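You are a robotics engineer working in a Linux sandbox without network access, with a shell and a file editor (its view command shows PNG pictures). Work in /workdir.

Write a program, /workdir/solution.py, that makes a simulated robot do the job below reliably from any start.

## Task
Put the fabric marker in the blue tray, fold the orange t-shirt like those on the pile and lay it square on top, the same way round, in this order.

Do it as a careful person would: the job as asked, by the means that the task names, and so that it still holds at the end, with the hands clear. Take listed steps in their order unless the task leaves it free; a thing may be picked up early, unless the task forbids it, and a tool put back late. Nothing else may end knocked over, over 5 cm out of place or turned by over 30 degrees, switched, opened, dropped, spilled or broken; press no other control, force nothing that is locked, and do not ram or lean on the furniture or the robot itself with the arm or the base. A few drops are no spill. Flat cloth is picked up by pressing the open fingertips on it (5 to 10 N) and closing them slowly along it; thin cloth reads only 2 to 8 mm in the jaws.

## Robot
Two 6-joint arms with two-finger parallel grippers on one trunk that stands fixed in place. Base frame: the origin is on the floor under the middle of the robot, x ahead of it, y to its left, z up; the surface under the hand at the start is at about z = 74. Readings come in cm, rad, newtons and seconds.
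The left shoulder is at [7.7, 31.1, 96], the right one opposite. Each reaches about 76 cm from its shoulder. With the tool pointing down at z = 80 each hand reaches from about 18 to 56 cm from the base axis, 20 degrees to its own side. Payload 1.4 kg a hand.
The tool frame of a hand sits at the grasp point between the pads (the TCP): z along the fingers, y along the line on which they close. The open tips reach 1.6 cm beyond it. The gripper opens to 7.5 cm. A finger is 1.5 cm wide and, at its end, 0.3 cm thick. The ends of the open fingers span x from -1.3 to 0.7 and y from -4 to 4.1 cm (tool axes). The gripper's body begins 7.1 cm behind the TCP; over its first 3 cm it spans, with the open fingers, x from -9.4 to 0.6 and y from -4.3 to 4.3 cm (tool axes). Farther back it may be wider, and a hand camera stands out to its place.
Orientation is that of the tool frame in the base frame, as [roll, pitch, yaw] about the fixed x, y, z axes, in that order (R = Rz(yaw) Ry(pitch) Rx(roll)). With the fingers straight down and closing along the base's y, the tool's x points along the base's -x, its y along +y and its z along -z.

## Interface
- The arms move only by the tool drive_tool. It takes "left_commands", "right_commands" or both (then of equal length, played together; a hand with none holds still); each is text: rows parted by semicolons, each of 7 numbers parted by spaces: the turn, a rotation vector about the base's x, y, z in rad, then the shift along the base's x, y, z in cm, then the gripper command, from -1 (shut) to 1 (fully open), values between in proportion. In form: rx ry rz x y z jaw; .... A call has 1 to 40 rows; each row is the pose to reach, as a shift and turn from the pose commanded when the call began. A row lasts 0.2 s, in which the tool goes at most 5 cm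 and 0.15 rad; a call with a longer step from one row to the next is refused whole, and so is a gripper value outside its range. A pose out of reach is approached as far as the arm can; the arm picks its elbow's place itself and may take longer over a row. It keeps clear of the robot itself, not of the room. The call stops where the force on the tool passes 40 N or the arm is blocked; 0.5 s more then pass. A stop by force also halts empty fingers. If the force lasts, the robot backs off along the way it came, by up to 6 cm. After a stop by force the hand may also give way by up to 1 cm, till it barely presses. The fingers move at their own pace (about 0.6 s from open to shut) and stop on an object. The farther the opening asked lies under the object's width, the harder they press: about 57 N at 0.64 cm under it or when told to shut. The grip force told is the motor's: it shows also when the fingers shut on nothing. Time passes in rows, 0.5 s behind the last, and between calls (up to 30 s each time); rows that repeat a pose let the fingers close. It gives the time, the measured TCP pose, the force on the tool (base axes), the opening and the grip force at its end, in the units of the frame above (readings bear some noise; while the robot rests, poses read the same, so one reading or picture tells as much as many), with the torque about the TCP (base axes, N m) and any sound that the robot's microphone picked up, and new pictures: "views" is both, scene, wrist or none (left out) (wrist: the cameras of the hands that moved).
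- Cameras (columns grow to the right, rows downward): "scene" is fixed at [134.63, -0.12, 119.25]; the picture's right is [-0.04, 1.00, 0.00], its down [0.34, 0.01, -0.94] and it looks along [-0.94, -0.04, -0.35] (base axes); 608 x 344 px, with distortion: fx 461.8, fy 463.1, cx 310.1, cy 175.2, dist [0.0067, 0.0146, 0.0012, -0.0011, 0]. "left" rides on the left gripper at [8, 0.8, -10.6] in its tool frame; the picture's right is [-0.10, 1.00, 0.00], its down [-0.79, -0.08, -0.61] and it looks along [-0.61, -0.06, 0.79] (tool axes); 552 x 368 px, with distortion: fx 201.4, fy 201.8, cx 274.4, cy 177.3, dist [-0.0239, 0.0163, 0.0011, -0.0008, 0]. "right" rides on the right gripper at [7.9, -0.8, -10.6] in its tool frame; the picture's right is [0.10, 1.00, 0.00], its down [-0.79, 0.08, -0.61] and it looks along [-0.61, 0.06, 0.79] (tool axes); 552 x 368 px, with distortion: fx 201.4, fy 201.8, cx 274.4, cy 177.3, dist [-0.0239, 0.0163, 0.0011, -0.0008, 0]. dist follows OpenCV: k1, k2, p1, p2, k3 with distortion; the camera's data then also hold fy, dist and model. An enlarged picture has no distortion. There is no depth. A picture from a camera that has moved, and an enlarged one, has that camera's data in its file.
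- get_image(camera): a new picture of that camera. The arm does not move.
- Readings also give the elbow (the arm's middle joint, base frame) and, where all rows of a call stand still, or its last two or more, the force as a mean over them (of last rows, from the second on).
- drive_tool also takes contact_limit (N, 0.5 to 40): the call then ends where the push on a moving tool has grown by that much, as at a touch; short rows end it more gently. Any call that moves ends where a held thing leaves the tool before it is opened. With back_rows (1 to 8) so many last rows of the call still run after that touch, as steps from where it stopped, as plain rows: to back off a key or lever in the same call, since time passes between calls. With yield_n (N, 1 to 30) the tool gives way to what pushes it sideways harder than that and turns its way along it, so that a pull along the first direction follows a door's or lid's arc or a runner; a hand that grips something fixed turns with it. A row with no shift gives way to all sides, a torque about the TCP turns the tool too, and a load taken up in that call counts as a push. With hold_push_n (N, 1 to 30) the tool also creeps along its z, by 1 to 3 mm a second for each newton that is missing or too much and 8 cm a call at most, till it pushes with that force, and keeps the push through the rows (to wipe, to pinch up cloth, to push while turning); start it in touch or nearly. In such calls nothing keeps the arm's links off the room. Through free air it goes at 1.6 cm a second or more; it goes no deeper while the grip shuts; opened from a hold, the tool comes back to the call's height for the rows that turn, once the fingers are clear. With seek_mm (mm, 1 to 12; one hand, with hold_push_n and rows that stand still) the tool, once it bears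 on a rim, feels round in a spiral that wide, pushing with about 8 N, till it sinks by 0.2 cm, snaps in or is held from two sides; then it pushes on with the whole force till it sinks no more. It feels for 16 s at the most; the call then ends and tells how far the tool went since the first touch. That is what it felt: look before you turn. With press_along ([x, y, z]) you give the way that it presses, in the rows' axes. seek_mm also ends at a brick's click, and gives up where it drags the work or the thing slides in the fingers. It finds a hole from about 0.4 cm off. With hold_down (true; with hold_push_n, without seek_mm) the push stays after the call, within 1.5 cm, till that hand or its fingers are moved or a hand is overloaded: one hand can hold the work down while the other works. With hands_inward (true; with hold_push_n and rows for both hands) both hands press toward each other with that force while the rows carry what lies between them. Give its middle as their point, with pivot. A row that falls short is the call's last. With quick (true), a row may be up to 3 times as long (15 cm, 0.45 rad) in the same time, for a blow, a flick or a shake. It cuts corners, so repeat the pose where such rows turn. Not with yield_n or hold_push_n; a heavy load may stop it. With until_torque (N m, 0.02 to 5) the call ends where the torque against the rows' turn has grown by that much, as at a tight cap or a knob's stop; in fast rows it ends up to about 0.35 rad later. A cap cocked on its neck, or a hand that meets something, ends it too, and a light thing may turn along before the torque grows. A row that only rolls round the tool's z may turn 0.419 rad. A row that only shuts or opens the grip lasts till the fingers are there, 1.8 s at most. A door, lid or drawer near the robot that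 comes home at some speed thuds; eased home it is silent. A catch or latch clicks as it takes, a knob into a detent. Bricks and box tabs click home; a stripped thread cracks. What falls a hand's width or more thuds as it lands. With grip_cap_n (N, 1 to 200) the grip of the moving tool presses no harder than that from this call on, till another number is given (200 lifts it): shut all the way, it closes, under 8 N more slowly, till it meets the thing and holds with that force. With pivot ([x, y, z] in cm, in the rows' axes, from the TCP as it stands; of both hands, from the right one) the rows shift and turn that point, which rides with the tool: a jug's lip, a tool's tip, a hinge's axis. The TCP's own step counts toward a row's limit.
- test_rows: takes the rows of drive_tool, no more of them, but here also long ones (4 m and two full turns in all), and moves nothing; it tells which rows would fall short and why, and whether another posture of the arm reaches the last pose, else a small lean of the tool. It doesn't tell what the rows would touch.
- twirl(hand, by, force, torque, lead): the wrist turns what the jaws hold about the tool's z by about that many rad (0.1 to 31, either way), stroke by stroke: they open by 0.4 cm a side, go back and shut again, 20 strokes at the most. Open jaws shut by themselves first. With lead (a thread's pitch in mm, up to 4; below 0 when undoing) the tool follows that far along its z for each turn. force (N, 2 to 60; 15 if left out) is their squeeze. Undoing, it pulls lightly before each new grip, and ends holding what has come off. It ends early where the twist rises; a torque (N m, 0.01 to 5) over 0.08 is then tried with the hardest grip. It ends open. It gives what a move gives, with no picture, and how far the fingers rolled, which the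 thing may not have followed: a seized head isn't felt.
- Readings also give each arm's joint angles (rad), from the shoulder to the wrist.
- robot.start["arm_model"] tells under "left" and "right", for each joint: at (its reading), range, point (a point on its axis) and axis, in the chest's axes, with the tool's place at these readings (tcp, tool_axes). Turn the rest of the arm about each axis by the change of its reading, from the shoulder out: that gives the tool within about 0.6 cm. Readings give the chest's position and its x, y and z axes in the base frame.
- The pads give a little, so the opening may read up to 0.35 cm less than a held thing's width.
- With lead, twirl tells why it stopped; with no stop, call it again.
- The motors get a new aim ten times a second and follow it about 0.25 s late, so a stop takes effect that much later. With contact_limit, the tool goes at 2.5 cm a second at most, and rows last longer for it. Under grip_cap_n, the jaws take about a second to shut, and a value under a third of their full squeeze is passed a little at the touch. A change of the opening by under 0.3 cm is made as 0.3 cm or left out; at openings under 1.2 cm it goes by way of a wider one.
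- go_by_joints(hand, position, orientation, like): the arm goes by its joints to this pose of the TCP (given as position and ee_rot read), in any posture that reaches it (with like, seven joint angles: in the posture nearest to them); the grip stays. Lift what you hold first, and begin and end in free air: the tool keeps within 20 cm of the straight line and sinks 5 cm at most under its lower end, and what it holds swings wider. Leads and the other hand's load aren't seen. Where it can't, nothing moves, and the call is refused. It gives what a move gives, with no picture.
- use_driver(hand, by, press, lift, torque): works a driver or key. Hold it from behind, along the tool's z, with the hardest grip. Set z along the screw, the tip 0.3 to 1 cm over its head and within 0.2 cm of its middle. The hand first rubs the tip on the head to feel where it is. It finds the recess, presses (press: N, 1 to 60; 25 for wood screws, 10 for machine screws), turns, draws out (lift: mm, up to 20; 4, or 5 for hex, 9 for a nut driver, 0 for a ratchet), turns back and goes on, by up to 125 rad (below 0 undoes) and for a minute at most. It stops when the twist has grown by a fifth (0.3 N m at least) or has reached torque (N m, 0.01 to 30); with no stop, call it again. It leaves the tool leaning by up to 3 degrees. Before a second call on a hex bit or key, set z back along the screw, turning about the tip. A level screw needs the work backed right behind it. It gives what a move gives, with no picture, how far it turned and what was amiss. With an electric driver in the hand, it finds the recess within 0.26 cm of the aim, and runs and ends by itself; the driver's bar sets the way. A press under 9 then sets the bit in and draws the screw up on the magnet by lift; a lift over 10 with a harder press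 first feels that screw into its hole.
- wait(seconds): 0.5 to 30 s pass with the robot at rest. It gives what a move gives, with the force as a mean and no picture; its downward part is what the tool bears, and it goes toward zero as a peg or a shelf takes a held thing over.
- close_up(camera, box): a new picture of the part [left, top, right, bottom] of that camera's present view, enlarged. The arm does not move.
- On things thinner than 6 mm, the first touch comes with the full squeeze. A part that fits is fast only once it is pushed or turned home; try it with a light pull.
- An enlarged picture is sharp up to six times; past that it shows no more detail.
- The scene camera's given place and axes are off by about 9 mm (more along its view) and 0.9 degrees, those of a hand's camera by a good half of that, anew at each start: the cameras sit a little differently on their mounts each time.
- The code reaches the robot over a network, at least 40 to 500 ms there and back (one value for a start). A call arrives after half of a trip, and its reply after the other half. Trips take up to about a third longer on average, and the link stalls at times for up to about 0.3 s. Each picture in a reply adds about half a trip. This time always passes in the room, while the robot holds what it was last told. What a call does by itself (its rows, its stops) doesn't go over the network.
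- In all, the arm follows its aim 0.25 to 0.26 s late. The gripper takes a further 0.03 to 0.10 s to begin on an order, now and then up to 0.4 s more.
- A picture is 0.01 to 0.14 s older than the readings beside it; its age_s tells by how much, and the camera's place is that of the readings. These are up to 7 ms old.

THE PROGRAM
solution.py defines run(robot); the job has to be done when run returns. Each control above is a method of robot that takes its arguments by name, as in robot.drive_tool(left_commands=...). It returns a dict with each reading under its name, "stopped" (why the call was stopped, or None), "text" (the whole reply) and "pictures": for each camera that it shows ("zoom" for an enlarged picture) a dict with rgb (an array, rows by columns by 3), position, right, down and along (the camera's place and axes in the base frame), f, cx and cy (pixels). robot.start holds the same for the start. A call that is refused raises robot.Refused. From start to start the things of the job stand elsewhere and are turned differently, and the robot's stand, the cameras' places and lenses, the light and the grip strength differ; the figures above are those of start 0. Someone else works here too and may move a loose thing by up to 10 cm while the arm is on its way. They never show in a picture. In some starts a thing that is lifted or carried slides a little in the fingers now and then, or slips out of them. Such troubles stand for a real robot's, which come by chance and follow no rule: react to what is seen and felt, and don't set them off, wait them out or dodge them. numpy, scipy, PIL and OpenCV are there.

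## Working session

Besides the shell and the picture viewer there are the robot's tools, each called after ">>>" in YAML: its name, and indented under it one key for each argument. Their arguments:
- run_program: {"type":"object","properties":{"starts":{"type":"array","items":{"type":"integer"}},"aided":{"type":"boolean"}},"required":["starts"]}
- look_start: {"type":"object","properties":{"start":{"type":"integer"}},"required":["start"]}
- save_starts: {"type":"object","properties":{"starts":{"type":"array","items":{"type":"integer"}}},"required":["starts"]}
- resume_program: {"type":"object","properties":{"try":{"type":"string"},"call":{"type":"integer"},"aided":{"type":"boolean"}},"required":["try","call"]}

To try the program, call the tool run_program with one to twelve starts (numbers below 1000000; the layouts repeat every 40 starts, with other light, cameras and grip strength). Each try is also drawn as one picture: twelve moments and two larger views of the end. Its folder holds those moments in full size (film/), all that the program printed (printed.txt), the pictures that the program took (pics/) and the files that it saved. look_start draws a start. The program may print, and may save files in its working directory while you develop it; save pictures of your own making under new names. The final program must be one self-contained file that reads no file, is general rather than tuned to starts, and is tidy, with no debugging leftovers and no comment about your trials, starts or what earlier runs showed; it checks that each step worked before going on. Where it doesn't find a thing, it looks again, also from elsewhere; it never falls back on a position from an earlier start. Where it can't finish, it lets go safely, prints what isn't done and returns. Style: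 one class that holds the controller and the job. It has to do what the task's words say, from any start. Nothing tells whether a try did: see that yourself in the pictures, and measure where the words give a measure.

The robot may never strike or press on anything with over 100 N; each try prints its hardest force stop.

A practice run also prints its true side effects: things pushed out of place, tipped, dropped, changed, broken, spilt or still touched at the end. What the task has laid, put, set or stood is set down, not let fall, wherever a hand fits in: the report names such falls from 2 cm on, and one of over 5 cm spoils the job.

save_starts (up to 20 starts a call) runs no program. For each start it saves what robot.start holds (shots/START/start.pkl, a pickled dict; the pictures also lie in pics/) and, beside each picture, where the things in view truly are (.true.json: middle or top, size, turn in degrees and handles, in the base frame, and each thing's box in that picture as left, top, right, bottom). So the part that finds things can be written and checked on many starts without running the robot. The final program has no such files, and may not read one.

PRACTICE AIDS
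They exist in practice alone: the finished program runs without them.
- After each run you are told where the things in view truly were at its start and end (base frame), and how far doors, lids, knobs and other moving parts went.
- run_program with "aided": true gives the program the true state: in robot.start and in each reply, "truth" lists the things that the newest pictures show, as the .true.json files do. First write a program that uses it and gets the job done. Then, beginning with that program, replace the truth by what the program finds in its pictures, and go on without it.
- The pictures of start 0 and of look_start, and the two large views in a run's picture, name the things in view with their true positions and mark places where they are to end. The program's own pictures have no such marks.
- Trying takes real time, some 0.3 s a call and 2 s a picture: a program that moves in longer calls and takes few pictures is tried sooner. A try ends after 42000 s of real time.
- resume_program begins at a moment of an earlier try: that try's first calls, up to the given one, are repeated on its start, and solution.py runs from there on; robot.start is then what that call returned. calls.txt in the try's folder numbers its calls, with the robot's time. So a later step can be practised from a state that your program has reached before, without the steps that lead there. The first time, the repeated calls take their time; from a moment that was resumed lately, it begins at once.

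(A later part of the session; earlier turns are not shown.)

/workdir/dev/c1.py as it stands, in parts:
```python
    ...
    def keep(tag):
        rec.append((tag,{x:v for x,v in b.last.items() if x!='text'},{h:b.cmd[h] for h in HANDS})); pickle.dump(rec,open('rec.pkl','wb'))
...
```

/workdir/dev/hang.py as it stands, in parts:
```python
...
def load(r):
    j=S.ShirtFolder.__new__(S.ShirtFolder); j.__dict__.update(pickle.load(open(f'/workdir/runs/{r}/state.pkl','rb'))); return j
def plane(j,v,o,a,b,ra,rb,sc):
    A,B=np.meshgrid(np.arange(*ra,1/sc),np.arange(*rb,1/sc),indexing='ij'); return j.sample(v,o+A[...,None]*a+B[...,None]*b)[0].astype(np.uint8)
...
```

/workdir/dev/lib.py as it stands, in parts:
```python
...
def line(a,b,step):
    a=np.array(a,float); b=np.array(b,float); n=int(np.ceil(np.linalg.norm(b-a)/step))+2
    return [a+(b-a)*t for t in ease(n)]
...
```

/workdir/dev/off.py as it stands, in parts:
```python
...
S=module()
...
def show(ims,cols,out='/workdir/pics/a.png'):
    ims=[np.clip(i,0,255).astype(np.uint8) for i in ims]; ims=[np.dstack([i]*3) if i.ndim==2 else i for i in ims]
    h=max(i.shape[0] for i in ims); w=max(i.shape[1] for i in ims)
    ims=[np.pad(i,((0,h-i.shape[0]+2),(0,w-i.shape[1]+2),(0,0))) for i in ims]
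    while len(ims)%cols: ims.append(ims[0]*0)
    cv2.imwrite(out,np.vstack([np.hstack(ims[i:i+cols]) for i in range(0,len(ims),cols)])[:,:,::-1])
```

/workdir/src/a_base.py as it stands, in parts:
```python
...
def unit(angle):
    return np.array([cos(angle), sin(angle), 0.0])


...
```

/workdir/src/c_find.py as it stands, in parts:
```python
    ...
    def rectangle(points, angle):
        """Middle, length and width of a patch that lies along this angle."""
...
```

>>> run_program:
  starts: [12,13,14,15,16,17,18,19,20,7,8,0]

```text
start 12: the program ran to its end; ended at 59 s after 39 calls; force stops 0; side effects: none; picture: runs/019_start12/film.png
truly, at the start (base frame, cm): fabric marker middle [46.7, 37.9, 74.8], turned -47.0 degrees; blue tray top [57.6, -35.8, 74.4], turned -73.0 degrees; orange t-shirt middle [42.8, 1.0, 74.2], its own corners (two of the hem, then the upper outer ends) [[18.5, 16.0, 74.2], [20.9, -17.2, 74.2], [56.0, -23.3, 74.3], [52.5, 27.0, 74.3]], the middle of its top edge [63.1, 2.5, 74.2], 100% lying open; folded orange t-shirt middle [30.1, -30.0, 79.2], turned -90.0 degrees; folded orange t-shirt middle [30.2, -29.9, 77.1], turned -89.0 degrees; folded orange t-shirt middle [30.5, -30.6, 75.0], turned -91.0 degrees; blue tray middle [57.6, -35.8, 75.5], turned -73.0 degrees
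truly, at the end (base frame, cm): fabric marker middle [28.5, 24.7, 74.8], turned 68.0 degrees; blue tray top [57.6, -35.8, 74.4], turned -73.0 degrees; orange t-shirt middle [42.8, 1.0, 74.2], its own corners (two of the hem, then the upper outer ends) [[18.5, 16.0, 74.2], [20.9, -17.2, 74.2], [56.0, -23.3, 74.3], [52.5, 27.0, 74.3]], the middle of its top edge [63.1, 2.5, 74.2], 100% lying open; folded orange t-shirt middle [30.1, -30.0, 79.2], turned -90.0 degrees; folded orange t-shirt middle [30.2, -29.9, 77.1], turned -89.0 degrees; folded orange t-shirt middle [30.5, -30.6, 75.0], turned -91.0 degrees; blue tray middle [57.6, -35.8, 75.5], turned -73.0 degrees

start 13: the program ran to its end; ended at 186 s after 93 calls; force stops 0; side effects: none; picture: runs/019_start13/film.png
truly, at the start (base frame, cm): fabric marker middle [50.3, 35.1, 74.8], turned -2.0 degrees; blue tray top [66.0, -30.6, 74.4], turned -95.0 degrees; orange t-shirt middle [42.8, 1.0, 74.2], its own corners (two of the hem, then the upper outer ends) [[18.5, 16.0, 74.2], [20.9, -17.2, 74.2], [56.0, -23.3, 74.3], [52.5, 27.0, 74.3]], the middle of its top edge [63.1, 2.5, 74.2], 100% lying open; folded orange t-shirt middle [29.9, -31.5, 79.2], turned -89.0 degrees; folded orange t-shirt middle [30.0, -31.4, 77.1], turned -88.0 degrees; folded orange t-shirt middle [30.4, -32.1, 75.0], turned -91.0 degrees
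truly, at the end (base frame, cm): fabric marker middle [65.6, -31.1, 75.2], turned 85.0 degrees; blue tray top [66.0, -30.6, 74.4], turned -95.0 degrees; orange t-shirt middle [28.7, -31.0, 81.5], its own corners (two of the hem, then the upper outer ends) [[37.3, -22.9, 80.8], [36.3, -41.3, 81.0], [32.6, -30.5, 80.7], [36.7, -32.3, 80.6]], the middle of its top edge [40.6, -31.8, 80.4], 31% lying open; folded orange t-shirt middle [29.9, -31.5, 79.2], turned -89.0 degrees; folded orange t-shirt middle [30.0, -31.4, 77.1], turned -88.0 degrees; folded orange t-shirt middle [30.4, -32.1, 75.0], turned -91.0 degrees

start 14: the program ran to its end; ended at 104 s after 50 calls; force stops 0; side effects: none; picture: runs/019_start14/film.png
truly, at the start (base frame, cm): fabric marker middle [44.3, 34.3, 74.8], turned -45.0 degrees; blue tray top [58.8, -36.7, 74.4], turned -67.0 degrees; orange t-shirt middle [42.8, 1.0, 74.2], its own corners (two of the hem, then the upper outer ends) [[18.5, 16.0, 74.2], [20.9, -17.2, 74.2], [56.0, -23.3, 74.3], [52.5, 27.0, 74.3]], the middle of its top edge [63.1, 2.5, 74.2], 100% lying open; folded orange t-shirt middle [31.6, -37.1, 79.2], turned -87.0 degrees; folded orange t-shirt middle [31.7, -36.8, 77.1], turned -86.0 degrees; folded orange t-shirt middle [32.3, -37.5, 75.0], turned -88.0 degrees; blue tray middle [58.8, -36.7, 75.5], turned -67.0 degrees
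truly, at the end (base frame, cm): fabric marker middle [56.5, -33.7, 76.7], turned -65.0 degrees; blue tray top [59.1, -36.7, 74.4], turned -67.0 degrees; orange t-shirt middle [42.8, 1.0, 74.2], its own corners (two of the hem, then the upper outer ends) [[18.5, 16.0, 74.2], [20.9, -17.2, 74.2], [56.0, -23.3, 74.3], [52.5, 27.0, 74.3]], the middle of its top edge [63.1, 2.5, 74.2], 100% lying open; folded orange t-shirt middle [31.6, -37.1, 79.2], turned -87.0 degrees; folded orange t-shirt middle [31.7, -36.8, 77.1], turned -86.0 degrees; folded orange t-shirt middle [32.3, -37.5, 75.0], turned -88.0 degrees

start 15: the program ran to its end; ended at 246 s after 141 calls; force stops 0; side effects: none; picture: runs/019_start15/film.png
truly, at the start (base frame, cm): fabric marker middle [40.8, 28.8, 74.8], turned 2.0 degrees; blue tray top [59.4, -40.0, 74.4], turned -115.0 degrees; orange t-shirt middle [42.8, 1.0, 74.2], its own corners (two of the hem, then the upper outer ends) [[18.5, 16.0, 74.2], [20.9, -17.2, 74.2], [56.0, -23.3, 74.3], [52.5, 27.0, 74.3]], the middle of its top edge [63.1, 2.5, 74.2], 100% lying open; folded orange t-shirt middle [31.3, -31.3, 79.2], turned -85.0 degrees; folded orange t-shirt middle [31.4, -30.9, 77.1], turned -84.0 degrees; folded orange t-shirt middle [32.1, -31.6, 75.0], turned -86.0 degrees
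truly, at the end (base frame, cm): fabric marker middle [59.1, -41.0, 75.2], turned 67.0 degrees; blue tray top [59.0, -39.9, 74.4], turned -115.0 degrees; orange t-shirt middle [29.9, -31.4, 81.7], its own corners (two of the hem, then the upper outer ends) [[37.1, -23.7, 81.2], [37.6, -38.3, 80.5], [33.1, -29.1, 82.0], [36.7, -32.0, 81.3]], the middle of its top edge [41.2, -31.8, 80.4], 30% lying open; folded orange t-shirt middle [31.3, -31.3, 79.2], turned -85.0 degrees; folded orange t-shirt middle [31.4, -30.9, 77.1], turned -84.0 degrees; folded orange t-shirt middle [32.1, -31.6, 75.0], turned -86.0 degrees; blue tray middle [59.0, -39.9, 75.5], turned -115.0 degrees

start 16: the program ran to its end; ended at 101 s after 71 calls; force stops 0; side effects: none; picture: runs/019_start16/film.png
truly, at the start (base frame, cm): fabric marker middle [47.2, 36.9, 74.8], turned -24.0 degrees; blue tray top [58.4, -38.3, 74.4], turned -88.0 degrees; orange t-shirt middle [42.8, 1.0, 74.2], its own corners (two of the hem, then the upper outer ends) [[18.5, 16.0, 74.2], [20.9, -17.2, 74.2], [56.0, -23.3, 74.3], [52.5, 27.0, 74.3]], the middle of its top edge [63.1, 2.5, 74.2], 100% lying open; folded orange t-shirt middle [31.0, -35.1, 79.2], turned -84.0 degrees; folded orange t-shirt middle [31.1, -34.6, 77.1], turned -83.0 degrees; folded orange t-shirt middle [31.8, -35.3, 75.0], turned -86.0 degrees; blue tray middle [58.4, -38.3, 75.5], turned -88.0 degrees
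truly, at the end (base frame, cm): fabric marker middle [28.4, 24.4, 74.8], turned 68.0 degrees; blue tray top [58.4, -38.3, 74.4], turned -88.0 degrees; orange t-shirt middle [42.8, 1.0, 74.2], its own corners (two of the hem, then the upper outer ends) [[18.5, 16.0, 74.2], [20.9, -17.2, 74.2], [56.0, -23.3, 74.3], [52.5, 27.0, 74.3]], the middle of its top edge [63.1, 2.5, 74.2], 100% lying open; folded orange t-shirt middle [31.0, -35.1, 79.2], turned -84.0 degrees; folded orange t-shirt middle [31.1, -34.6, 77.1], turned -83.0 degrees; folded orange t-shirt middle [31.8, -35.3, 75.0], turned -86.0 degrees; blue tray middle [58.4, -38.3, 75.5], turned -88.0 degrees

start 17: the program ran to its end; ended at 167 s after 88 calls; force stops 0; side effects: none; picture: runs/019_start17/film.png
truly, at the start (base frame, cm): fabric marker middle [61.7, 32.9, 74.8], turned -3.0 degrees; blue tray top [52.6, -41.4, 74.4], turned -87.0 degrees; orange t-shirt middle [42.8, 1.0, 74.2], its own corners (two of the hem, then the upper outer ends) [[18.5, 16.0, 74.2], [20.9, -17.2, 74.2], [56.0, -23.3, 74.3], [52.5, 27.0, 74.3]], the middle of its top edge [63.1, 2.5, 74.2], 100% lying open; folded orange t-shirt middle [31.1, -37.2, 79.2], turned -88.0 degrees; folded orange t-shirt middle [31.2, -37.0, 77.1], turned -87.0 degrees; folded orange t-shirt middle [31.7, -37.8, 75.0], turned -89.0 degrees; blue tray middle [52.6, -41.4, 75.5], turned -87.0 degrees
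truly, at the end (base frame, cm): fabric marker middle [51.9, -40.3, 75.2], turned -87.0 degrees; blue tray top [52.4, -41.4, 74.4], turned -87.0 degrees; orange t-shirt middle [29.1, -37.2, 81.6], its own corners (two of the hem, then the upper outer ends) [[36.4, -25.4, 79.1], [37.7, -43.5, 80.8], [33.3, -36.6, 81.5], [36.0, -41.1, 83.3]], the middle of its top edge [40.3, -39.1, 80.4], 29% lying open; folded orange t-shirt middle [31.1, -37.2, 79.2], turned -88.0 degrees; folded orange t-shirt middle [31.2, -37.0, 77.1], turned -87.0 degrees; folded orange t-shirt middle [31.7, -37.8, 75.0], turned -89.0 degrees; blue tray middle [52.4, -41.4, 75.5], turned -87.0 degrees

start 18: the program ran to its end; ended at 243 s after 113 calls; force stops 0; side effects: none; picture: runs/019_start18/film.png
truly, at the start (base frame, cm): fabric marker middle [39.5, 29.2, 74.8], turned -51.0 degrees; blue tray top [56.6, -39.5, 74.4], turned -100.0 degrees; orange t-shirt middle [42.8, 1.0, 74.2], its own corners (two of the hem, then the upper outer ends) [[18.5, 16.0, 74.2], [20.9, -17.2, 74.2], [56.0, -23.3, 74.3], [52.5, 27.0, 74.3]], the middle of its top edge [63.1, 2.5, 74.2], 100% lying open; folded orange t-shirt middle [31.7, -35.9, 79.2], turned -85.0 degrees; folded orange t-shirt middle [31.7, -35.4, 77.1], turned -83.0 degrees; folded orange t-shirt middle [32.4, -36.1, 75.0], turned -86.0 degrees; blue tray middle [56.6, -39.5, 75.5], turned -100.0 degrees
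truly, at the end (base frame, cm): fabric marker middle [55.5, -39.3, 75.2], turned 79.0 degrees; blue tray top [55.8, -39.4, 74.4], turned -101.0 degrees; orange t-shirt middle [29.0, -38.1, 81.8], its own corners (two of the hem, then the upper outer ends) [[35.6, -35.7, 80.4], [36.0, -41.9, 80.6], [34.3, -36.9, 82.2], [31.8, -42.0, 82.2]], the middle of its top edge [41.2, -37.6, 80.4], 28% lying open; folded orange t-shirt middle [31.7, -35.9, 79.2], turned -85.0 degrees; folded orange t-shirt middle [31.7, -35.4, 77.1], turned -83.0 degrees; folded orange t-shirt middle [32.4, -36.1, 75.0], turned -86.0 degrees; blue tray middle [55.8, -39.4, 75.5], turned -101.0 degrees

start 19: the program ran to its end; ended at 219 s after 106 calls; force stops 0; side effects: none; picture: runs/019_start19/film.png
truly, at the start (base frame, cm): fabric marker middle [50.3, 37.1, 74.8], turned -15.0 degrees; blue tray top [56.4, -36.2, 74.4], turned -93.0 degrees; orange t-shirt middle [42.8, 1.0, 74.2], its own corners (two of the hem, then the upper outer ends) [[18.5, 16.0, 74.2], [20.9, -17.2, 74.2], [56.0, -23.3, 74.3], [52.5, 27.0, 74.3]], the middle of its top edge [63.1, 2.5, 74.2], 100% lying open; folded orange t-shirt middle [31.1, -32.8, 79.2], turned -97.0 degrees; folded orange t-shirt middle [30.9, -33.3, 77.1], turned -96.0 degrees; folded orange t-shirt middle [31.4, -34.1, 75.0], turned -99.0 degrees; blue tray middle [56.4, -36.2, 75.5], turned -93.0 degrees
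truly, at the end (base frame, cm): fabric marker middle [55.6, -36.1, 75.2], turned -93.0 degrees; blue tray top [56.4, -36.2, 74.4], turned -93.0 degrees; orange t-shirt middle [26.5, -32.5, 82.1], its own corners (two of the hem, then the upper outer ends) [[33.4, -28.7, 80.5], [31.9, -37.1, 80.7], [32.7, -33.2, 81.5], [31.2, -36.3, 83.6]], the middle of its top edge [38.3, -29.4, 80.5], 27% lying open; folded orange t-shirt middle [31.1, -32.8, 79.2], turned -97.0 degrees; folded orange t-shirt middle [30.9, -33.3, 77.1], turned -96.0 degrees; folded orange t-shirt middle [31.4, -34.1, 75.0], turned -99.0 degrees; blue tray middle [56.4, -36.2, 75.5], turned -93.0 degrees

start 20: the program ran to its end; ended at 184 s after 84 calls; force stops 0; side effects: none; picture: runs/019_start20/film.png
truly, at the start (base frame, cm): fabric marker middle [50.1, 33.1, 74.8], turned -30.0 degrees; blue tray top [56.2, -38.3, 74.4], turned -68.0 degrees; orange t-shirt middle [42.8, 1.0, 74.2], its own corners (two of the hem, then the upper outer ends) [[18.5, 16.0, 74.2], [20.9, -17.2, 74.2], [56.0, -23.3, 74.3], [52.5, 27.0, 74.3]], the middle of its top edge [63.1, 2.5, 74.2], 100% lying open; folded orange t-shirt middle [31.2, -33.3, 79.2], turned -95.0 degrees; folded orange t-shirt middle [31.1, -33.6, 77.1], turned -94.0 degrees; folded orange t-shirt middle [31.6, -34.4, 75.0], turned -96.0 degrees; blue tray middle [56.2, -38.3, 75.5], turned -68.0 degrees
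truly, at the end (base frame, cm): fabric marker middle [55.4, -38.4, 75.2], turned -68.0 degrees; blue tray top [56.2, -38.3, 74.4], turned -68.0 degrees; orange t-shirt middle [29.9, -32.9, 82.0], its own corners (two of the hem, then the upper outer ends) [[39.1, -26.4, 81.1], [35.4, -38.8, 81.3], [36.2, -33.0, 80.7], [35.6, -37.4, 83.0]], the middle of its top edge [41.6, -33.1, 80.4], 29% lying open; folded orange t-shirt middle [31.2, -33.3, 79.2], turned -95.0 degrees; folded orange t-shirt middle [31.1, -33.6, 77.1], turned -94.0 degrees; folded orange t-shirt middle [31.6, -34.4, 75.0], turned -96.0 degrees; blue tray middle [56.2, -38.3, 75.5], turned -68.0 degrees

start 7: the program ran to its end; ended at 196 s after 89 calls; force stops 0; side effects: none; picture: runs/019_start7/film.png
truly, at the start (base frame, cm): fabric marker middle [61.0, 31.8, 74.8], turned -33.0 degrees; blue tray top [53.6, -39.7, 74.4], turned -76.0 degrees; orange t-shirt middle [42.8, 1.0, 74.2], its own corners (two of the hem, then the upper outer ends) [[18.5, 16.0, 74.2], [20.9, -17.2, 74.2], [56.0, -23.3, 74.3], [52.5, 27.0, 74.3]], the middle of its top edge [63.1, 2.5, 74.2], 100% lying open; folded orange t-shirt middle [30.1, -36.8, 79.2], turned -92.0 degrees; folded orange t-shirt middle [30.0, -36.9, 77.1], turned -91.0 degrees; folded orange t-shirt middle [30.5, -37.7, 75.0], turned -94.0 degrees; blue tray middle [53.6, -39.7, 75.5], turned -76.0 degrees
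truly, at the end (base frame, cm): fabric marker middle [52.5, -38.9, 75.2], turned -76.0 degrees; blue tray top [53.9, -39.6, 74.4], turned -76.0 degrees; orange t-shirt middle [28.8, -36.1, 81.3], its own corners (two of the hem, then the upper outer ends) [[38.8, -29.7, 80.9], [38.1, -45.1, 80.9], [33.4, -38.9, 81.3], [38.1, -35.4, 81.3]], the middle of its top edge [39.7, -36.9, 80.4], 30% lying open; folded orange t-shirt middle [30.1, -36.8, 79.2], turned -92.0 degrees; folded orange t-shirt middle [30.0, -36.9, 77.1], turned -91.0 degrees; folded orange t-shirt middle [30.5, -37.7, 75.0], turned -94.0 degrees; blue tray middle [53.9, -39.6, 75.5], turned -76.0 degrees

start 8: the program ran to its end; ended at 158 s after 95 calls; force stops 0; side effects: none; picture: runs/019_start8/film.png
truly, at the start (base frame, cm): fabric marker middle [53.9, 35.7, 74.8], turned -42.0 degrees; blue tray top [55.3, -37.1, 74.4], turned -104.0 degrees; orange t-shirt middle [42.8, 1.0, 74.2], its own corners (two of the hem, then the upper outer ends) [[18.5, 16.0, 74.2], [20.9, -17.2, 74.2], [56.0, -23.3, 74.3], [52.5, 27.0, 74.3]], the middle of its top edge [63.1, 2.5, 74.2], 100% lying open; folded orange t-shirt middle [30.1, -33.3, 79.2], turned -87.0 degrees; folded orange t-shirt middle [30.2, -33.0, 77.1], turned -86.0 degrees; folded orange t-shirt middle [30.9, -33.8, 75.0], turned -89.0 degrees; blue tray middle [55.3, -37.1, 75.5], turned -104.0 degrees
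truly, at the end (base frame, cm): fabric marker middle [54.7, -37.9, 75.2], turned 76.0 degrees; orange t-shirt middle [29.1, -33.0, 81.7], its own corners (two of the hem, then the upper outer ends) [[38.9, -26.1, 81.0], [36.4, -37.1, 81.0], [33.5, -34.2, 80.9], [34.9, -37.8, 82.7]], the middle of its top edge [40.6, -33.2, 80.4], 28% lying open; folded orange t-shirt middle [30.1, -33.3, 79.2], turned -87.0 degrees; folded orange t-shirt middle [30.2, -33.0, 77.1], turned -86.0 degrees; folded orange t-shirt middle [30.9, -33.8, 75.0], turned -89.0 degrees; blue tray middle [55.3, -37.1, 75.5], turned -104.0 degrees

start 0: the program ran to its end; ended at 172 s after 84 calls; force stops 0; side effects: none; picture: runs/019_start0/film.png
truly, at the start (base frame, cm): fabric marker middle [50.5, 30.7, 74.8], turned 8.0 degrees; blue tray top [63.6, -37.5, 74.4], turned -72.0 degrees; orange t-shirt middle [42.8, 1.0, 74.2], its own corners (two of the hem, then the upper outer ends) [[18.5, 16.0, 74.2], [20.9, -17.2, 74.2], [56.0, -23.3, 74.3], [52.5, 27.0, 74.3]], the middle of its top edge [63.1, 2.5, 74.2], 100% lying open; folded orange t-shirt middle [30.0, -32.4, 79.2], turned -89.0 degrees; folded orange t-shirt middle [30.1, -32.3, 77.1], turned -88.0 degrees; folded orange t-shirt middle [30.6, -33.0, 75.0], turned -90.0 degrees
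truly, at the end (base frame, cm): fabric marker middle [62.7, -36.9, 75.2], turned -72.0 degrees; blue tray top [63.3, -37.6, 74.4], turned -72.0 degrees; orange t-shirt middle [29.2, -32.3, 81.6], its own corners (two of the hem, then the upper outer ends) [[37.6, -24.4, 80.7], [36.9, -35.8, 80.7], [35.6, -31.4, 80.8], [35.1, -36.6, 83.1]], the middle of its top edge [40.7, -32.4, 80.4], 30% lying open; folded orange t-shirt middle [30.0, -32.4, 79.2], turned -89.0 degrees; folded orange t-shirt middle [30.1, -32.3, 77.1], turned -88.0 degrees; folded orange t-shirt middle [30.6, -33.0, 75.0], turned -90.0 degrees
```

```bash
cd /workdir; cat > dev/tops.py <<'E'
"""tops.py run-prefix : hanging view and final top view of each start, with the pile's true outline"""
from hang import *
import glob,os
ims=[]
for d in sorted(sum((glob.glob(f'/workdir/runs/{a}*') for a in sys.argv[1:]),[]),key=lambda s:int(s.split('start')[-1])):
    r=os.path.basename(d)
    if not os.path.exists(d+'/state.pkl'): continue
    j=load(r)
    if 'final' not in j.keep: continue
    p=j.pile; t=S.unit(p['angle']); n=S.unit(p['angle']+np.pi/2); sc=9; Z=j.keep['zooms']
    a=plane(j,j.keep.get('hang',Z[-3]),p['middle']+t*(p['length']/2+2.3),-S.UP,n,(-28,4),(-16,16),sc)
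    for y in(-9.45,9.45): cv2.line(a,(int((16+y)*sc),0),(int((16+y)*sc),400),(0,255,0),1)
    b=plane(j,j.keep['final'][0],p['middle']+S.UP*1.6+t*.5,t,n,(-16,16),(-16,16),sc); cv2.rectangle(b,(int((16-9.45)*sc),int((16-11.45)*sc)),(int((16+9.45)*sc),int((16+11.45)*sc)),(0,255,0),1)
    im=np.hstack([a,b]); cv2.putText(im,r,(4,16),0,.5,(255,255,0),1); ims.append(im)
from off import show
show(ims,3)
E
(cd dev; python3 tops.py 019); for k in 12 14 16; do echo "== $k"; grep -v '^  File\|^    \|^Trace\|^rise' runs/019_start$k/out.txt | tail -9 | cut -c1-230; done
```

```text
== 12
  > hold right [-1.6  0.   0. ]
pick_marker:883 t=52.7 real=191 | r [ 15.6 -47.1 82.4] d[0.1 0.1 0. ] a0 w7.50 Fz-1
  > hold right [-1.58  0.    0.  ]
pick_marker:883 t=54.2 real=195 | r [ 18.4 -51. 82.4] d[ 0. -0.1 0. ] a0 w7.50 Fz1
  > hold right [-0.04  0.    0.  ]
pick_marker:883 t=57.7 real=203 | r [ 16.5 -43.5 82.3] d[0. 0. 0.] a0 w7.50 Fz0 STOP None..None["rightrow 12 (row 12: the arm would meet the robot's body; short by 0.4 cm and 0.052 rad)"]
pick_marker:883 t=58.5 real=205 | r [ 16.6 -43.5 82.3] d[0. 0. 0.] a0 w7.50 Fz0 STOP None..None["rightrow 1 (row 1: the arm would meet the robot's body; short by 0.4 cm and 0.035 rad)"]
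<run_path>.Failed: an arm did not get through (it fell short)

== 14
set_marker_down:933 t=90.2 real=296 | r [ 57.6 -34.3 77.6] d[-0. 0.1 -0.6] a1 w2.96 Fz-0
  > tray {'middle': [58.77, -36.36, 74.4], 'angle': 1.98, 'length': 19.65, 'width': 9.35}
  > marker {'middle': [17.63, -6.61, 74.0], 'angle': 4.95, 'score': 0.78}
  > hold right [1.81 0.   0.  ]
  > hold right [1.81 0.   0.  ]
pick_marker:883 t=102.4 real=322 | r [17.3 -6.5 87. ] d[0. 0. 0.] a0 w7.50 Fz0 STOP None..None["rightrow 18 (row 18: the arm would meet the robot's body; short by 1.0 cm and 0.0 rad)"]
pick_marker:883 t=103.5 real=325 | r [17.3 -6.5 86.9] d[0. 0. 0.] a0 w7.50 Fz1 STOP None..None["rightrow 1 (row 1: the arm would meet the robot's body; short by 1.2 cm and 0.017 rad)"]
<run_path>.Failed: an arm did not get through (it fell short)

== 16
  > hold right None
  > hold left None
  > tray {'middle': [58.34, -38.25, 74.4], 'angle': 1.57, 'length': 18.75, 'width': 8.58}
  > marker {'middle': [68.34, -52.44, 74.0], 'angle': 0.24, 'score': 0.79}
  > hold right None
  > hold left None
  > tray {'middle': [58.25, -38.25, 74.4], 'angle': 1.57, 'length': 18.75, 'width': 8.75}
<run_path>.Failed: the marker did not get into the tray
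```

View /workdir/pics/a.png

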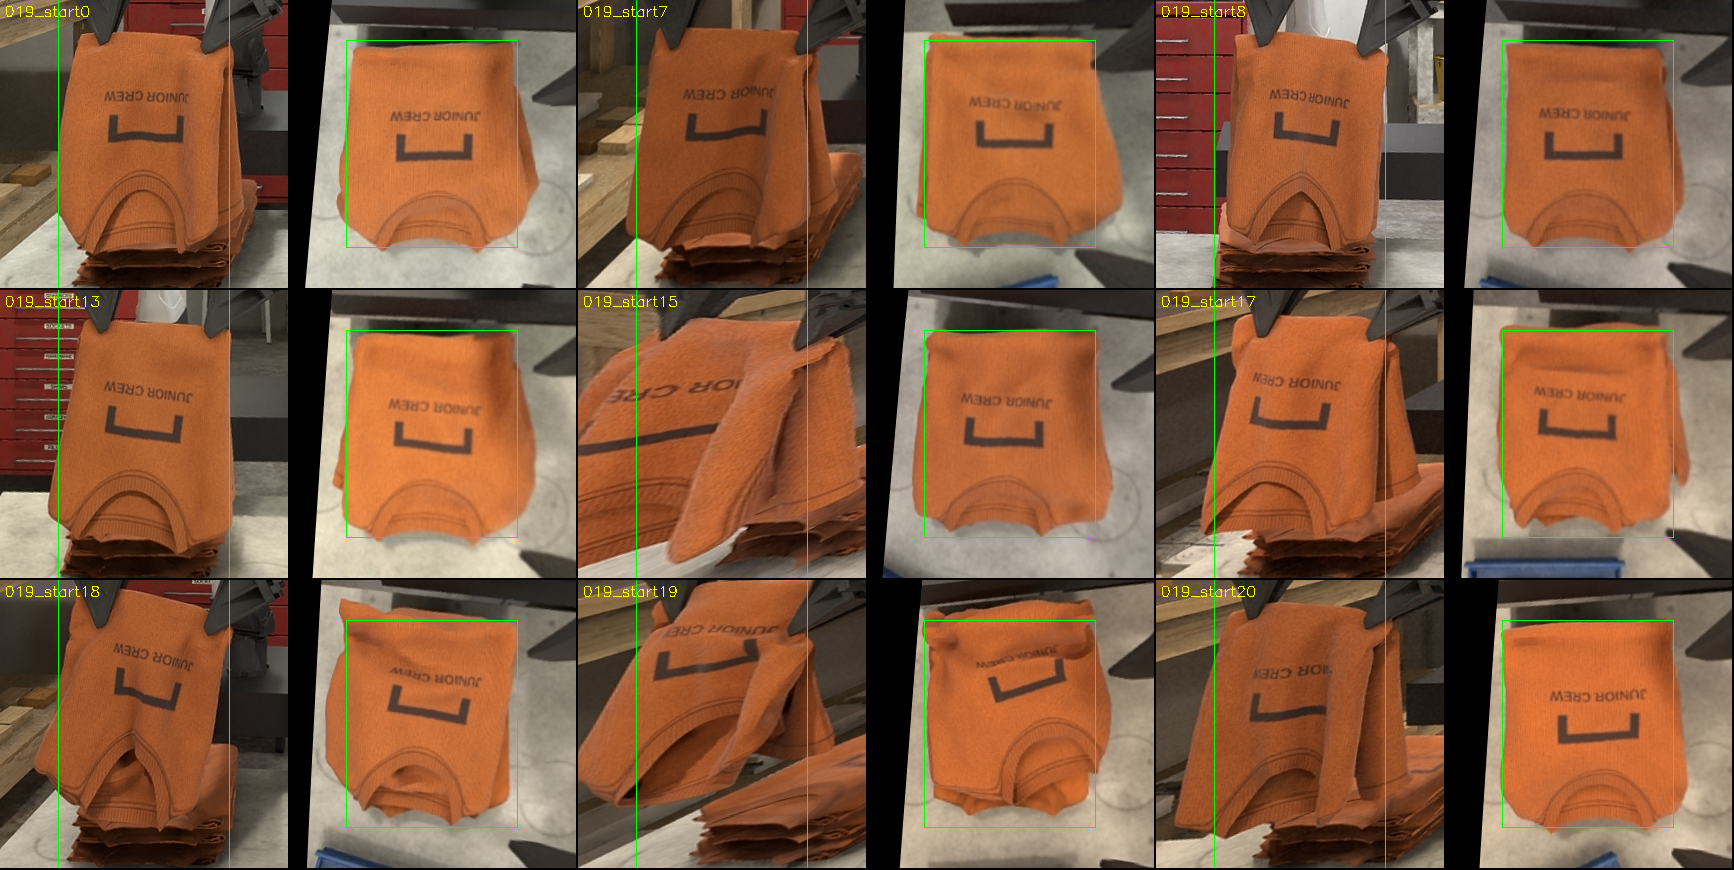

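```bash
cd /workdir && for k in 0 7 8 13 15 17 18 19 20; do echo "== $k $(head -1 runs/019_start$k/out.txt)"; grep -A40 '> shirt.*width' runs/019_start$k/out.txt | grep 'edges\|pinch:98[5-9]\|STOP' | grep -v 'w[4-9]\.[0-9]* Fz.*w[4-9]\.' | sed 's/real=[0-9]* //' | cut -c1-170; done; echo; for k in 14 15 18; do echo "== $k"; sed '/^fold_sides/,$d' runs/019_start$k/out.txt | grep '> marker\|carry_marker\|set_marker\|STOP\|pick_marker:89[69]' | sed 's/real=[0-9]* //' | cut -c1-120 | head -22; done
```

```text
== 0 layout 0 {}
  > edges [(2, -10.3, 10.0), (10, -8.5, 9.0), (21, -9.0, 9.1), (30, -9.2, 9.1), (38, -8.5, 9.0)]
pinch:985 t=137.7 | l [38.9 7.6 74.8] d[ 0.1 -0.2 0.2] a1 w0.63 Fz13 | r [46.4 -0.5 74.7] d[-0.2 0. 0.2] a0 w0.43 Fz13
pinch:988 t=138.9 | l [39. 7.7 75.5] d[ 0.2 -0.2 0. ] a1 w0.63 Fz-2 | r [46.4 -0.5 75.3] d[-0.2 0.1 -0.2] a1 w0.40 Fz0
== 7 layout 7 {'inset': 2.8, 'w2': 4.4}
  > edges [(2, -8.8, 11.4), (10, -9.4, 9.2), (21, -9.4, 9.4), (30, -9.1, 9.1), (38, -8.6, 9.1)]
pinch:985 t=144.1 | l [38.6 7.3 75.4] d[0. 0. 0.] a0 w0.84 Fz-0 | r [47.1 -1.6 75.1] d[0. 0. 0.] a0 w0.87 Fz0 STOP stopped in row 14 (left hand): the held ..stopped in ro
pinch:985 t=158.8 | l [38.1 7.7 74.7] d[-0.1 -0. 0.1] a2 w0.65 Fz15 | r [47.3 -1.8 74.5] d[-0. -0. -0.] a1 w0.64 Fz12
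pinch:988 t=160.0 | l [38.1 7.8 75.5] d[-0.1 0.1 -0. ] a2 w0.64 Fz-1 | r [47.4 -1.7 75.7] d[0. 0. 0.2] a1 w0.64 Fz-1
let_go:1003 t=175.1 | l [ 19.7 -30.8 82.8] d[0. 0. 0.] a0 w2.20 Fz1 | r [ 18.9 -43.4 82.3] d[0. 0. 0.] a0 w2.21 Fz1 STOP stopped in row 2 (left hand): the arm wa..stopped
== 8 layout 8 {'pr': 0.3}
  > edges [(2, -9.2, 9.8), (10, -8.7, 8.6), (21, -9.1, 9.0), (30, -8.8, 9.1), (38, -7.9, 8.8)]
pinch:985 t=126.8 | l [39.5 7.7 74.8] d[0.3 0.2 0.2] a0 w0.62 Fz11 | r [46.5 -0.9 74.7] d[-0.4 0.2 0.1] a1 w0.53 Fz12
pinch:988 t=127.9 | l [39.6 7.5 75.4] d[ 0.3 -0. -0.1] a1 w0.60 Fz0 | r [46.6 -0.8 75.3] d[-0.3 0.2 -0.2] a1 w0.50 Fz-1
let_go:1003 t=140.9 | l [ 19.9 -28.7 82.5] d[0. 0. 0.] a0 w2.21 Fz2 | r [ 20. -40.1 81.9] d[0. 0. 0.] a0 w2.16 Fz-1 STOP None..None["left row 1 (row 1: the arm would meet
== 13 layout 13 {'inset': 2.8, 'w2': 4.4}
  > edges [(2, -9.4, 10.2), (10, -9.3, 9.0), (21, -9.1, 8.4), (30, -8.9, 9.0), (38, -8.5, 9.4)]
pinch:985 t=153.1 | l [38.5 7. 74.6] d[-0.3 -0. 0.1] a0 w0.72 Fz13 | r [46.7 -1.7 74.5] d[-0.2 0.1 -0. ] a1 w0.84 Fz10
pinch:988 t=154.3 | l [38.7 7. 75.2] d[-0.2 -0. -0.3] a0 w0.72 Fz-1 | r [46.7 -1.5 75.7] d[-0.1 0.2 0.2] a1 w0.80 Fz-1
== 15 layout 15 {}
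  > edges [(2, -9.5, 9.7), (10, -9.0, 9.3), (21, -9.4, 9.5), (30, -9.7, 9.3), (38, -9.2, 9.4)]
pinch:985 t=214.4 | l [40.2 8.7 74.7] d[0.2 0.1 0.1] a1 w0.51 Fz12 | r [48.4 -0.4 74.7] d[0.5 0.3 0.1] a0 w0.62 Fz10
pinch:988 t=215.4 | l [40.1 8.6 75.3] d[ 0. 0. -0.2] a1 w0.51 Fz-1 | r [48.2 -0.4 75.1] d[ 0.2 0.4 -0.4] a1 w0.62 Fz-0
== 17 layout 17 {'pr': 0.3}
  > edges [(2, -9.0, 10.2), (10, -9.0, 8.9), (21, -9.2, 9.1), (30, -9.0, 9.1), (38, -8.1, 7.0)]
pinch:985 t=122.8 | l [40.2 7.8 75.2] d[0. 0. 0.] a0 w0.92 Fz-0 | r [47.8 -0.5 75.2] d[0. 0. 0.] a0 w1.02 Fz1 STOP stopped in row 14 (right hand): the held..stopped in ro
pinch:985 t=135.8 | l [39.5 8.1 74.4] d[-0.3 -0. -0.1] a2 w0.64 Fz14 | r [47.9 -0.3 74.8] d[0.4 0.3 0.3] a0 w0.64 Fz12
pinch:988 t=136.9 | l [39.7 8.2 75.4] d[-0.1 0.1 -0.1] a2 w0.63 Fz-2 | r [47.6 -0.6 75.7] d[0.1 0.1 0.2] a1 w0.64 Fz-1
== 18 layout 18 {}
  > edges [(2, -6.2, 8.8), (10, -6.9, 8.6), (21, -9.8, 9.1), (30, -9.5, 9.8), (38, -8.9, 10.4)]
pinch:985 t=183.1 | l [39.9 7.6 74.7] d[ 0. -0.1 0.2] a0 w0.46 Fz13 | r [47.6 -1.8 74.1] d[-0. -0.1 -0.4] a1 w0.30 Fz8
pinch:988 t=184.6 | l [39.8 7.6 75.4] d[-0.1 -0.1 -0.1] a0 w0.44 Fz-1 | r [47.8 -1.7 75.4] d[ 0.2 0. -0.1] a1 w0.30 Fz-0
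pinch:985 t=198.2 | r [47.6 -1.6 74.1] d[-0.1 0.1 -0.4] a0 w0.41 Fz10
pinch:988 t=199.5 | l [39.9 7.5 75.5] d[ 0. -0.2 -0. ] a0 w0.44 Fz-2 | r [47.6 -1.5 75.4] d[-0. 0.3 -0.1] a0 w0.41 Fz-0
pinch:985 t=208.5 | r [47.8 -1.7 74.1] d[ 0.1 0. -0.4] a0 w0.46 Fz10
pinch:988 t=209.8 | l [39.9 7.4 75.6] d[ 0.1 -0.2 0.1] a0 w0.44 Fz-1 | r [47.6 -1.8 75. ] d[ 0. -0.1 -0.5] a1 w0.46 Fz-1
== 19 layout 19 {'inset': 2.8, 'w2': 4.4}
  > edges [(2, -7.6, 8.7), (10, -8.5, 8.7), (21, -9.1, 9.0), (30, -9.2, 9.1), (38, -8.1, 8.7)]
pinch:985 t=144.2 | l [39.5 8.5 74.5] d[-0.3 0. -0.1] a1 w0.30 Fz9 | r [47.9 -0.7 74.3] d[ 0. 0.2 -0.2] a0 w0.36 Fz10
pinch:988 t=145.2 | l [39.7 8.3 75.3] d[-0. -0.1 -0.2] a0 w0.29 Fz-2 | r [48. -0.7 75.6] d[0.1 0.2 0.1] a1 w0.36 Fz-0
pinch:985 t=162.2 | l [39.2 8.7 74.4] d[-0.5 0.2 -0.1] a0 w0.40 Fz14 | r [48. -1. 74.4] d[ 0.1 -0. -0.2] a1 w0.59 Fz8
pinch:988 t=163.2 | l [39.3 8.8 75.2] d[-0.5 0.3 -0.3] a1 w0.40 Fz-2 | r [47.9 -0.7 75.5] d[-0. 0.2 0. ] a1 w0.57 Fz-0
pinch:985 t=175.4 | l [39.5 8.7 74.4] d[-0.2 0.2 -0.1] a0 w0.40 Fz14
pinch:988 t=176.4 | l [39.5 8.5 75.2] d[-0.2 -0. -0.3] a0 w0.38 Fz-1 | r [48. -0.7 75.7] d[0.1 0.2 0.2] a1 w0.57 Fz-1
pinch:985 t=188.4 | l [39.5 9. 74.4] d[-0.2 0.5 -0.1] a1 w0.44 Fz16
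pinch:988 t=189.4 | l [39.4 9.1 75. ] d[-0.3 0.6 -0.5] a1 w0.42 Fz-1 | r [48.1 -0.7 75.9] d[0.2 0.3 0.4] a0 w0.57 Fz-1
== 20 layout 20 {'pr': 0.3}
  > edges [(2, -9.0, 9.6), (10, -8.6, 9.0), (21, -9.6, 9.3), (30, -9.2, 9.3), (38, -8.4, 9.3)]
pinch:985 t=148.8 | l [39. 7.5 74.7] d[ 0.1 -0.2 0.2] a0 w0.51 Fz12 | r [46.7 -1.7 74.3] d[-0.5 -0.2 -0.3] a1 w0.60 Fz10
pinch:988 t=150.6 | l [39. 7.5 75.6] d[ 0.1 -0.1 0.1] a1 w0.51 Fz-2 | r [47.2 -1.4 75.8] d[0. 0.1 0.3] a1 w0.54 Fz-0

== 14
  > marker {'middle': [43.88, 34.97, 74.0], 'angle': 2.34, 'score': 0.72}
pick_marker:896 t=41.0 | l [43.9 34.9 74.2] d[-0.2 0. -0.1] a0 w1.50 Fz1
pick_marker:899 t=42.5 | l [44.2 34.9 78.4] d[ 0.2 -0. -0.2] a0 w1.50 Fz-1
carry_marker:924 t=49.1 | l [27.9 26. 78.4] d[-0.1 -0. -0.1] a0 w1.50 Fz-1
set_marker_down:933 t=54.2 | l [28.3 25.9 78.5] d[ 0.3 -0.1 0.1] a0 w2.60 Fz-0
  > marker {'middle': [27.81, 25.89, 74.0], 'angle': 4.35, 'score': 0.85}
pick_marker:896 t=75.2 | r [28.5 30.1 75.6] d[-0.4 0.4 1.1] a1 w1.86 Fz4
pick_marker:899 t=76.8 | r [28.6 29.7 77.7] d[-0.4 -0.1 -0.9] a1 w1.86 Fz-1
carry_marker:924 t=84.4 | r [ 58.4 -36.5 79.1] d[-0.1 -0.1 0. ] a0 w1.86 Fz0
set_marker_down:933 t=90.2 | r [ 57.6 -34.3 77.6] d[-0. 0.1 -0.6] a1 w2.96 Fz-0
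  > marker {'middle': [17.63, -6.61, 74.0], 'angle': 4.95, 'score': 0.78}
pick_marker:883 t=102.4 | r [17.3 -6.5 87. ] d[0. 0. 0.] a0 w7.50 Fz0 STOP None..None["rightrow 18 (row 18: the arm woul
pick_marker:883 t=103.5 | r [17.3 -6.5 86.9] d[0. 0. 0.] a0 w7.50 Fz1 STOP None..None["rightrow 1 (row 1: the arm would 
== 15
  > marker {'middle': [41.74, 29.01, 74.0], 'angle': 3.18, 'score': 0.81}
pick_marker:896 t=33.6 | l [41.8 28.8 74.2] d[-0.1 -0.1 -0.1] a0 w1.50 Fz2
pick_marker:899 t=34.9 | l [42.3 28.8 78.4] d[ 0.4 -0.1 -0.1] a0 w1.50 Fz-2
carry_marker:924 t=39.1 | l [27.9 25. 78.5] d[-0.1 0. -0.1] a0 w1.50 Fz-1
set_marker_down:933 t=44.0 | l [28.4 25. 78.5] d[ 0.4 -0. 0.1] a1 w2.60 Fz-0
  > marker {'middle': [27.9, 25.1, 74.0], 'angle': 4.35, 'score': 0.8}
pick_marker:896 t=60.0 | r [28. 26.4 74.7] d[-0.2 0.2 0.3] a1 w1.50 Fz3
pick_marker:899 t=61.2 | r [27.9 26.2 77.5] d[-0.3 0. -1.1] a1 w1.45 Fz-2
carry_marker:924 t=67.2 | r [ 60.6 -40.3 78.7] d[-0.4 0.1 -0.3] a1 w1.45 Fz-0
set_marker_down:933 t=72.2 | r [ 59.8 -41.7 77.9] d[-0.1 0.2 -0.4] a1 w2.53 Fz-1
  > marker {'middle': [60.3, -40.81, 74.4], 'angle': 4.35, 'score': 0.86}
== 18
  > marker {'middle': [38.56, 29.66, 74.0], 'angle': 2.25, 'score': 0.73}
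pick_marker:896 t=39.0 | l [39. 29.4 74.5] d[0.2 0. 0.2] a0 w1.50 Fz3
pick_marker:899 t=40.5 | l [39.3 29.3 78.6] d[ 0.5 -0.1 0. ] a1 w1.50 Fz-0
carry_marker:924 t=47.1 | l [28.9 25.1 78.5] d[-0.1 0.1 -0.1] a1 w1.50 Fz-1
set_marker_down:933 t=52.3 | l [29.3 24.9 78.5] d[ 0.3 -0.1 0.2] a0 w2.60 Fz-2
  > marker {'middle': [55.04, -52.34, 74.0], 'angle': 2.88, 'score': 0.82}
pick_marker:896 t=73.3 | r [ 50.6 -40.1 74.6] d[ 0.4 -0.1 0.3] a1 w0.81 Fz4
  > marker {'middle': [52.71, -52.69, 74.0], 'angle': 3.03, 'score': 0.7}
  > marker {'middle': [28.89, 24.53, 74.0], 'angle': 4.08, 'score': 0.65}
pick_marker:896 t=105.4 | r [28.5 25.2 74.3] d[-0.5 -0.3 -0.1] a0 w1.45 Fz3
pick_marker:899 t=107.0 | r [28.6 25.1 77.6] d[-0.4 -0.4 -1. ] a1 w1.45 Fz0
carry_marker:924 t=112.9 | r [ 55. -39.3 79.1] d[ 0.2 -0.2 0.1] a1 w1.45 Fz-0
set_marker_down:933 t=118.5 | r [ 54. -40.7 77.7] d[-0.3 0.3 -0.6] a0 w2.55 Fz-1
  > marker {'middle': [54.43, -38.95, 74.4], 'angle': 4.56, 'score': 0.9}
```

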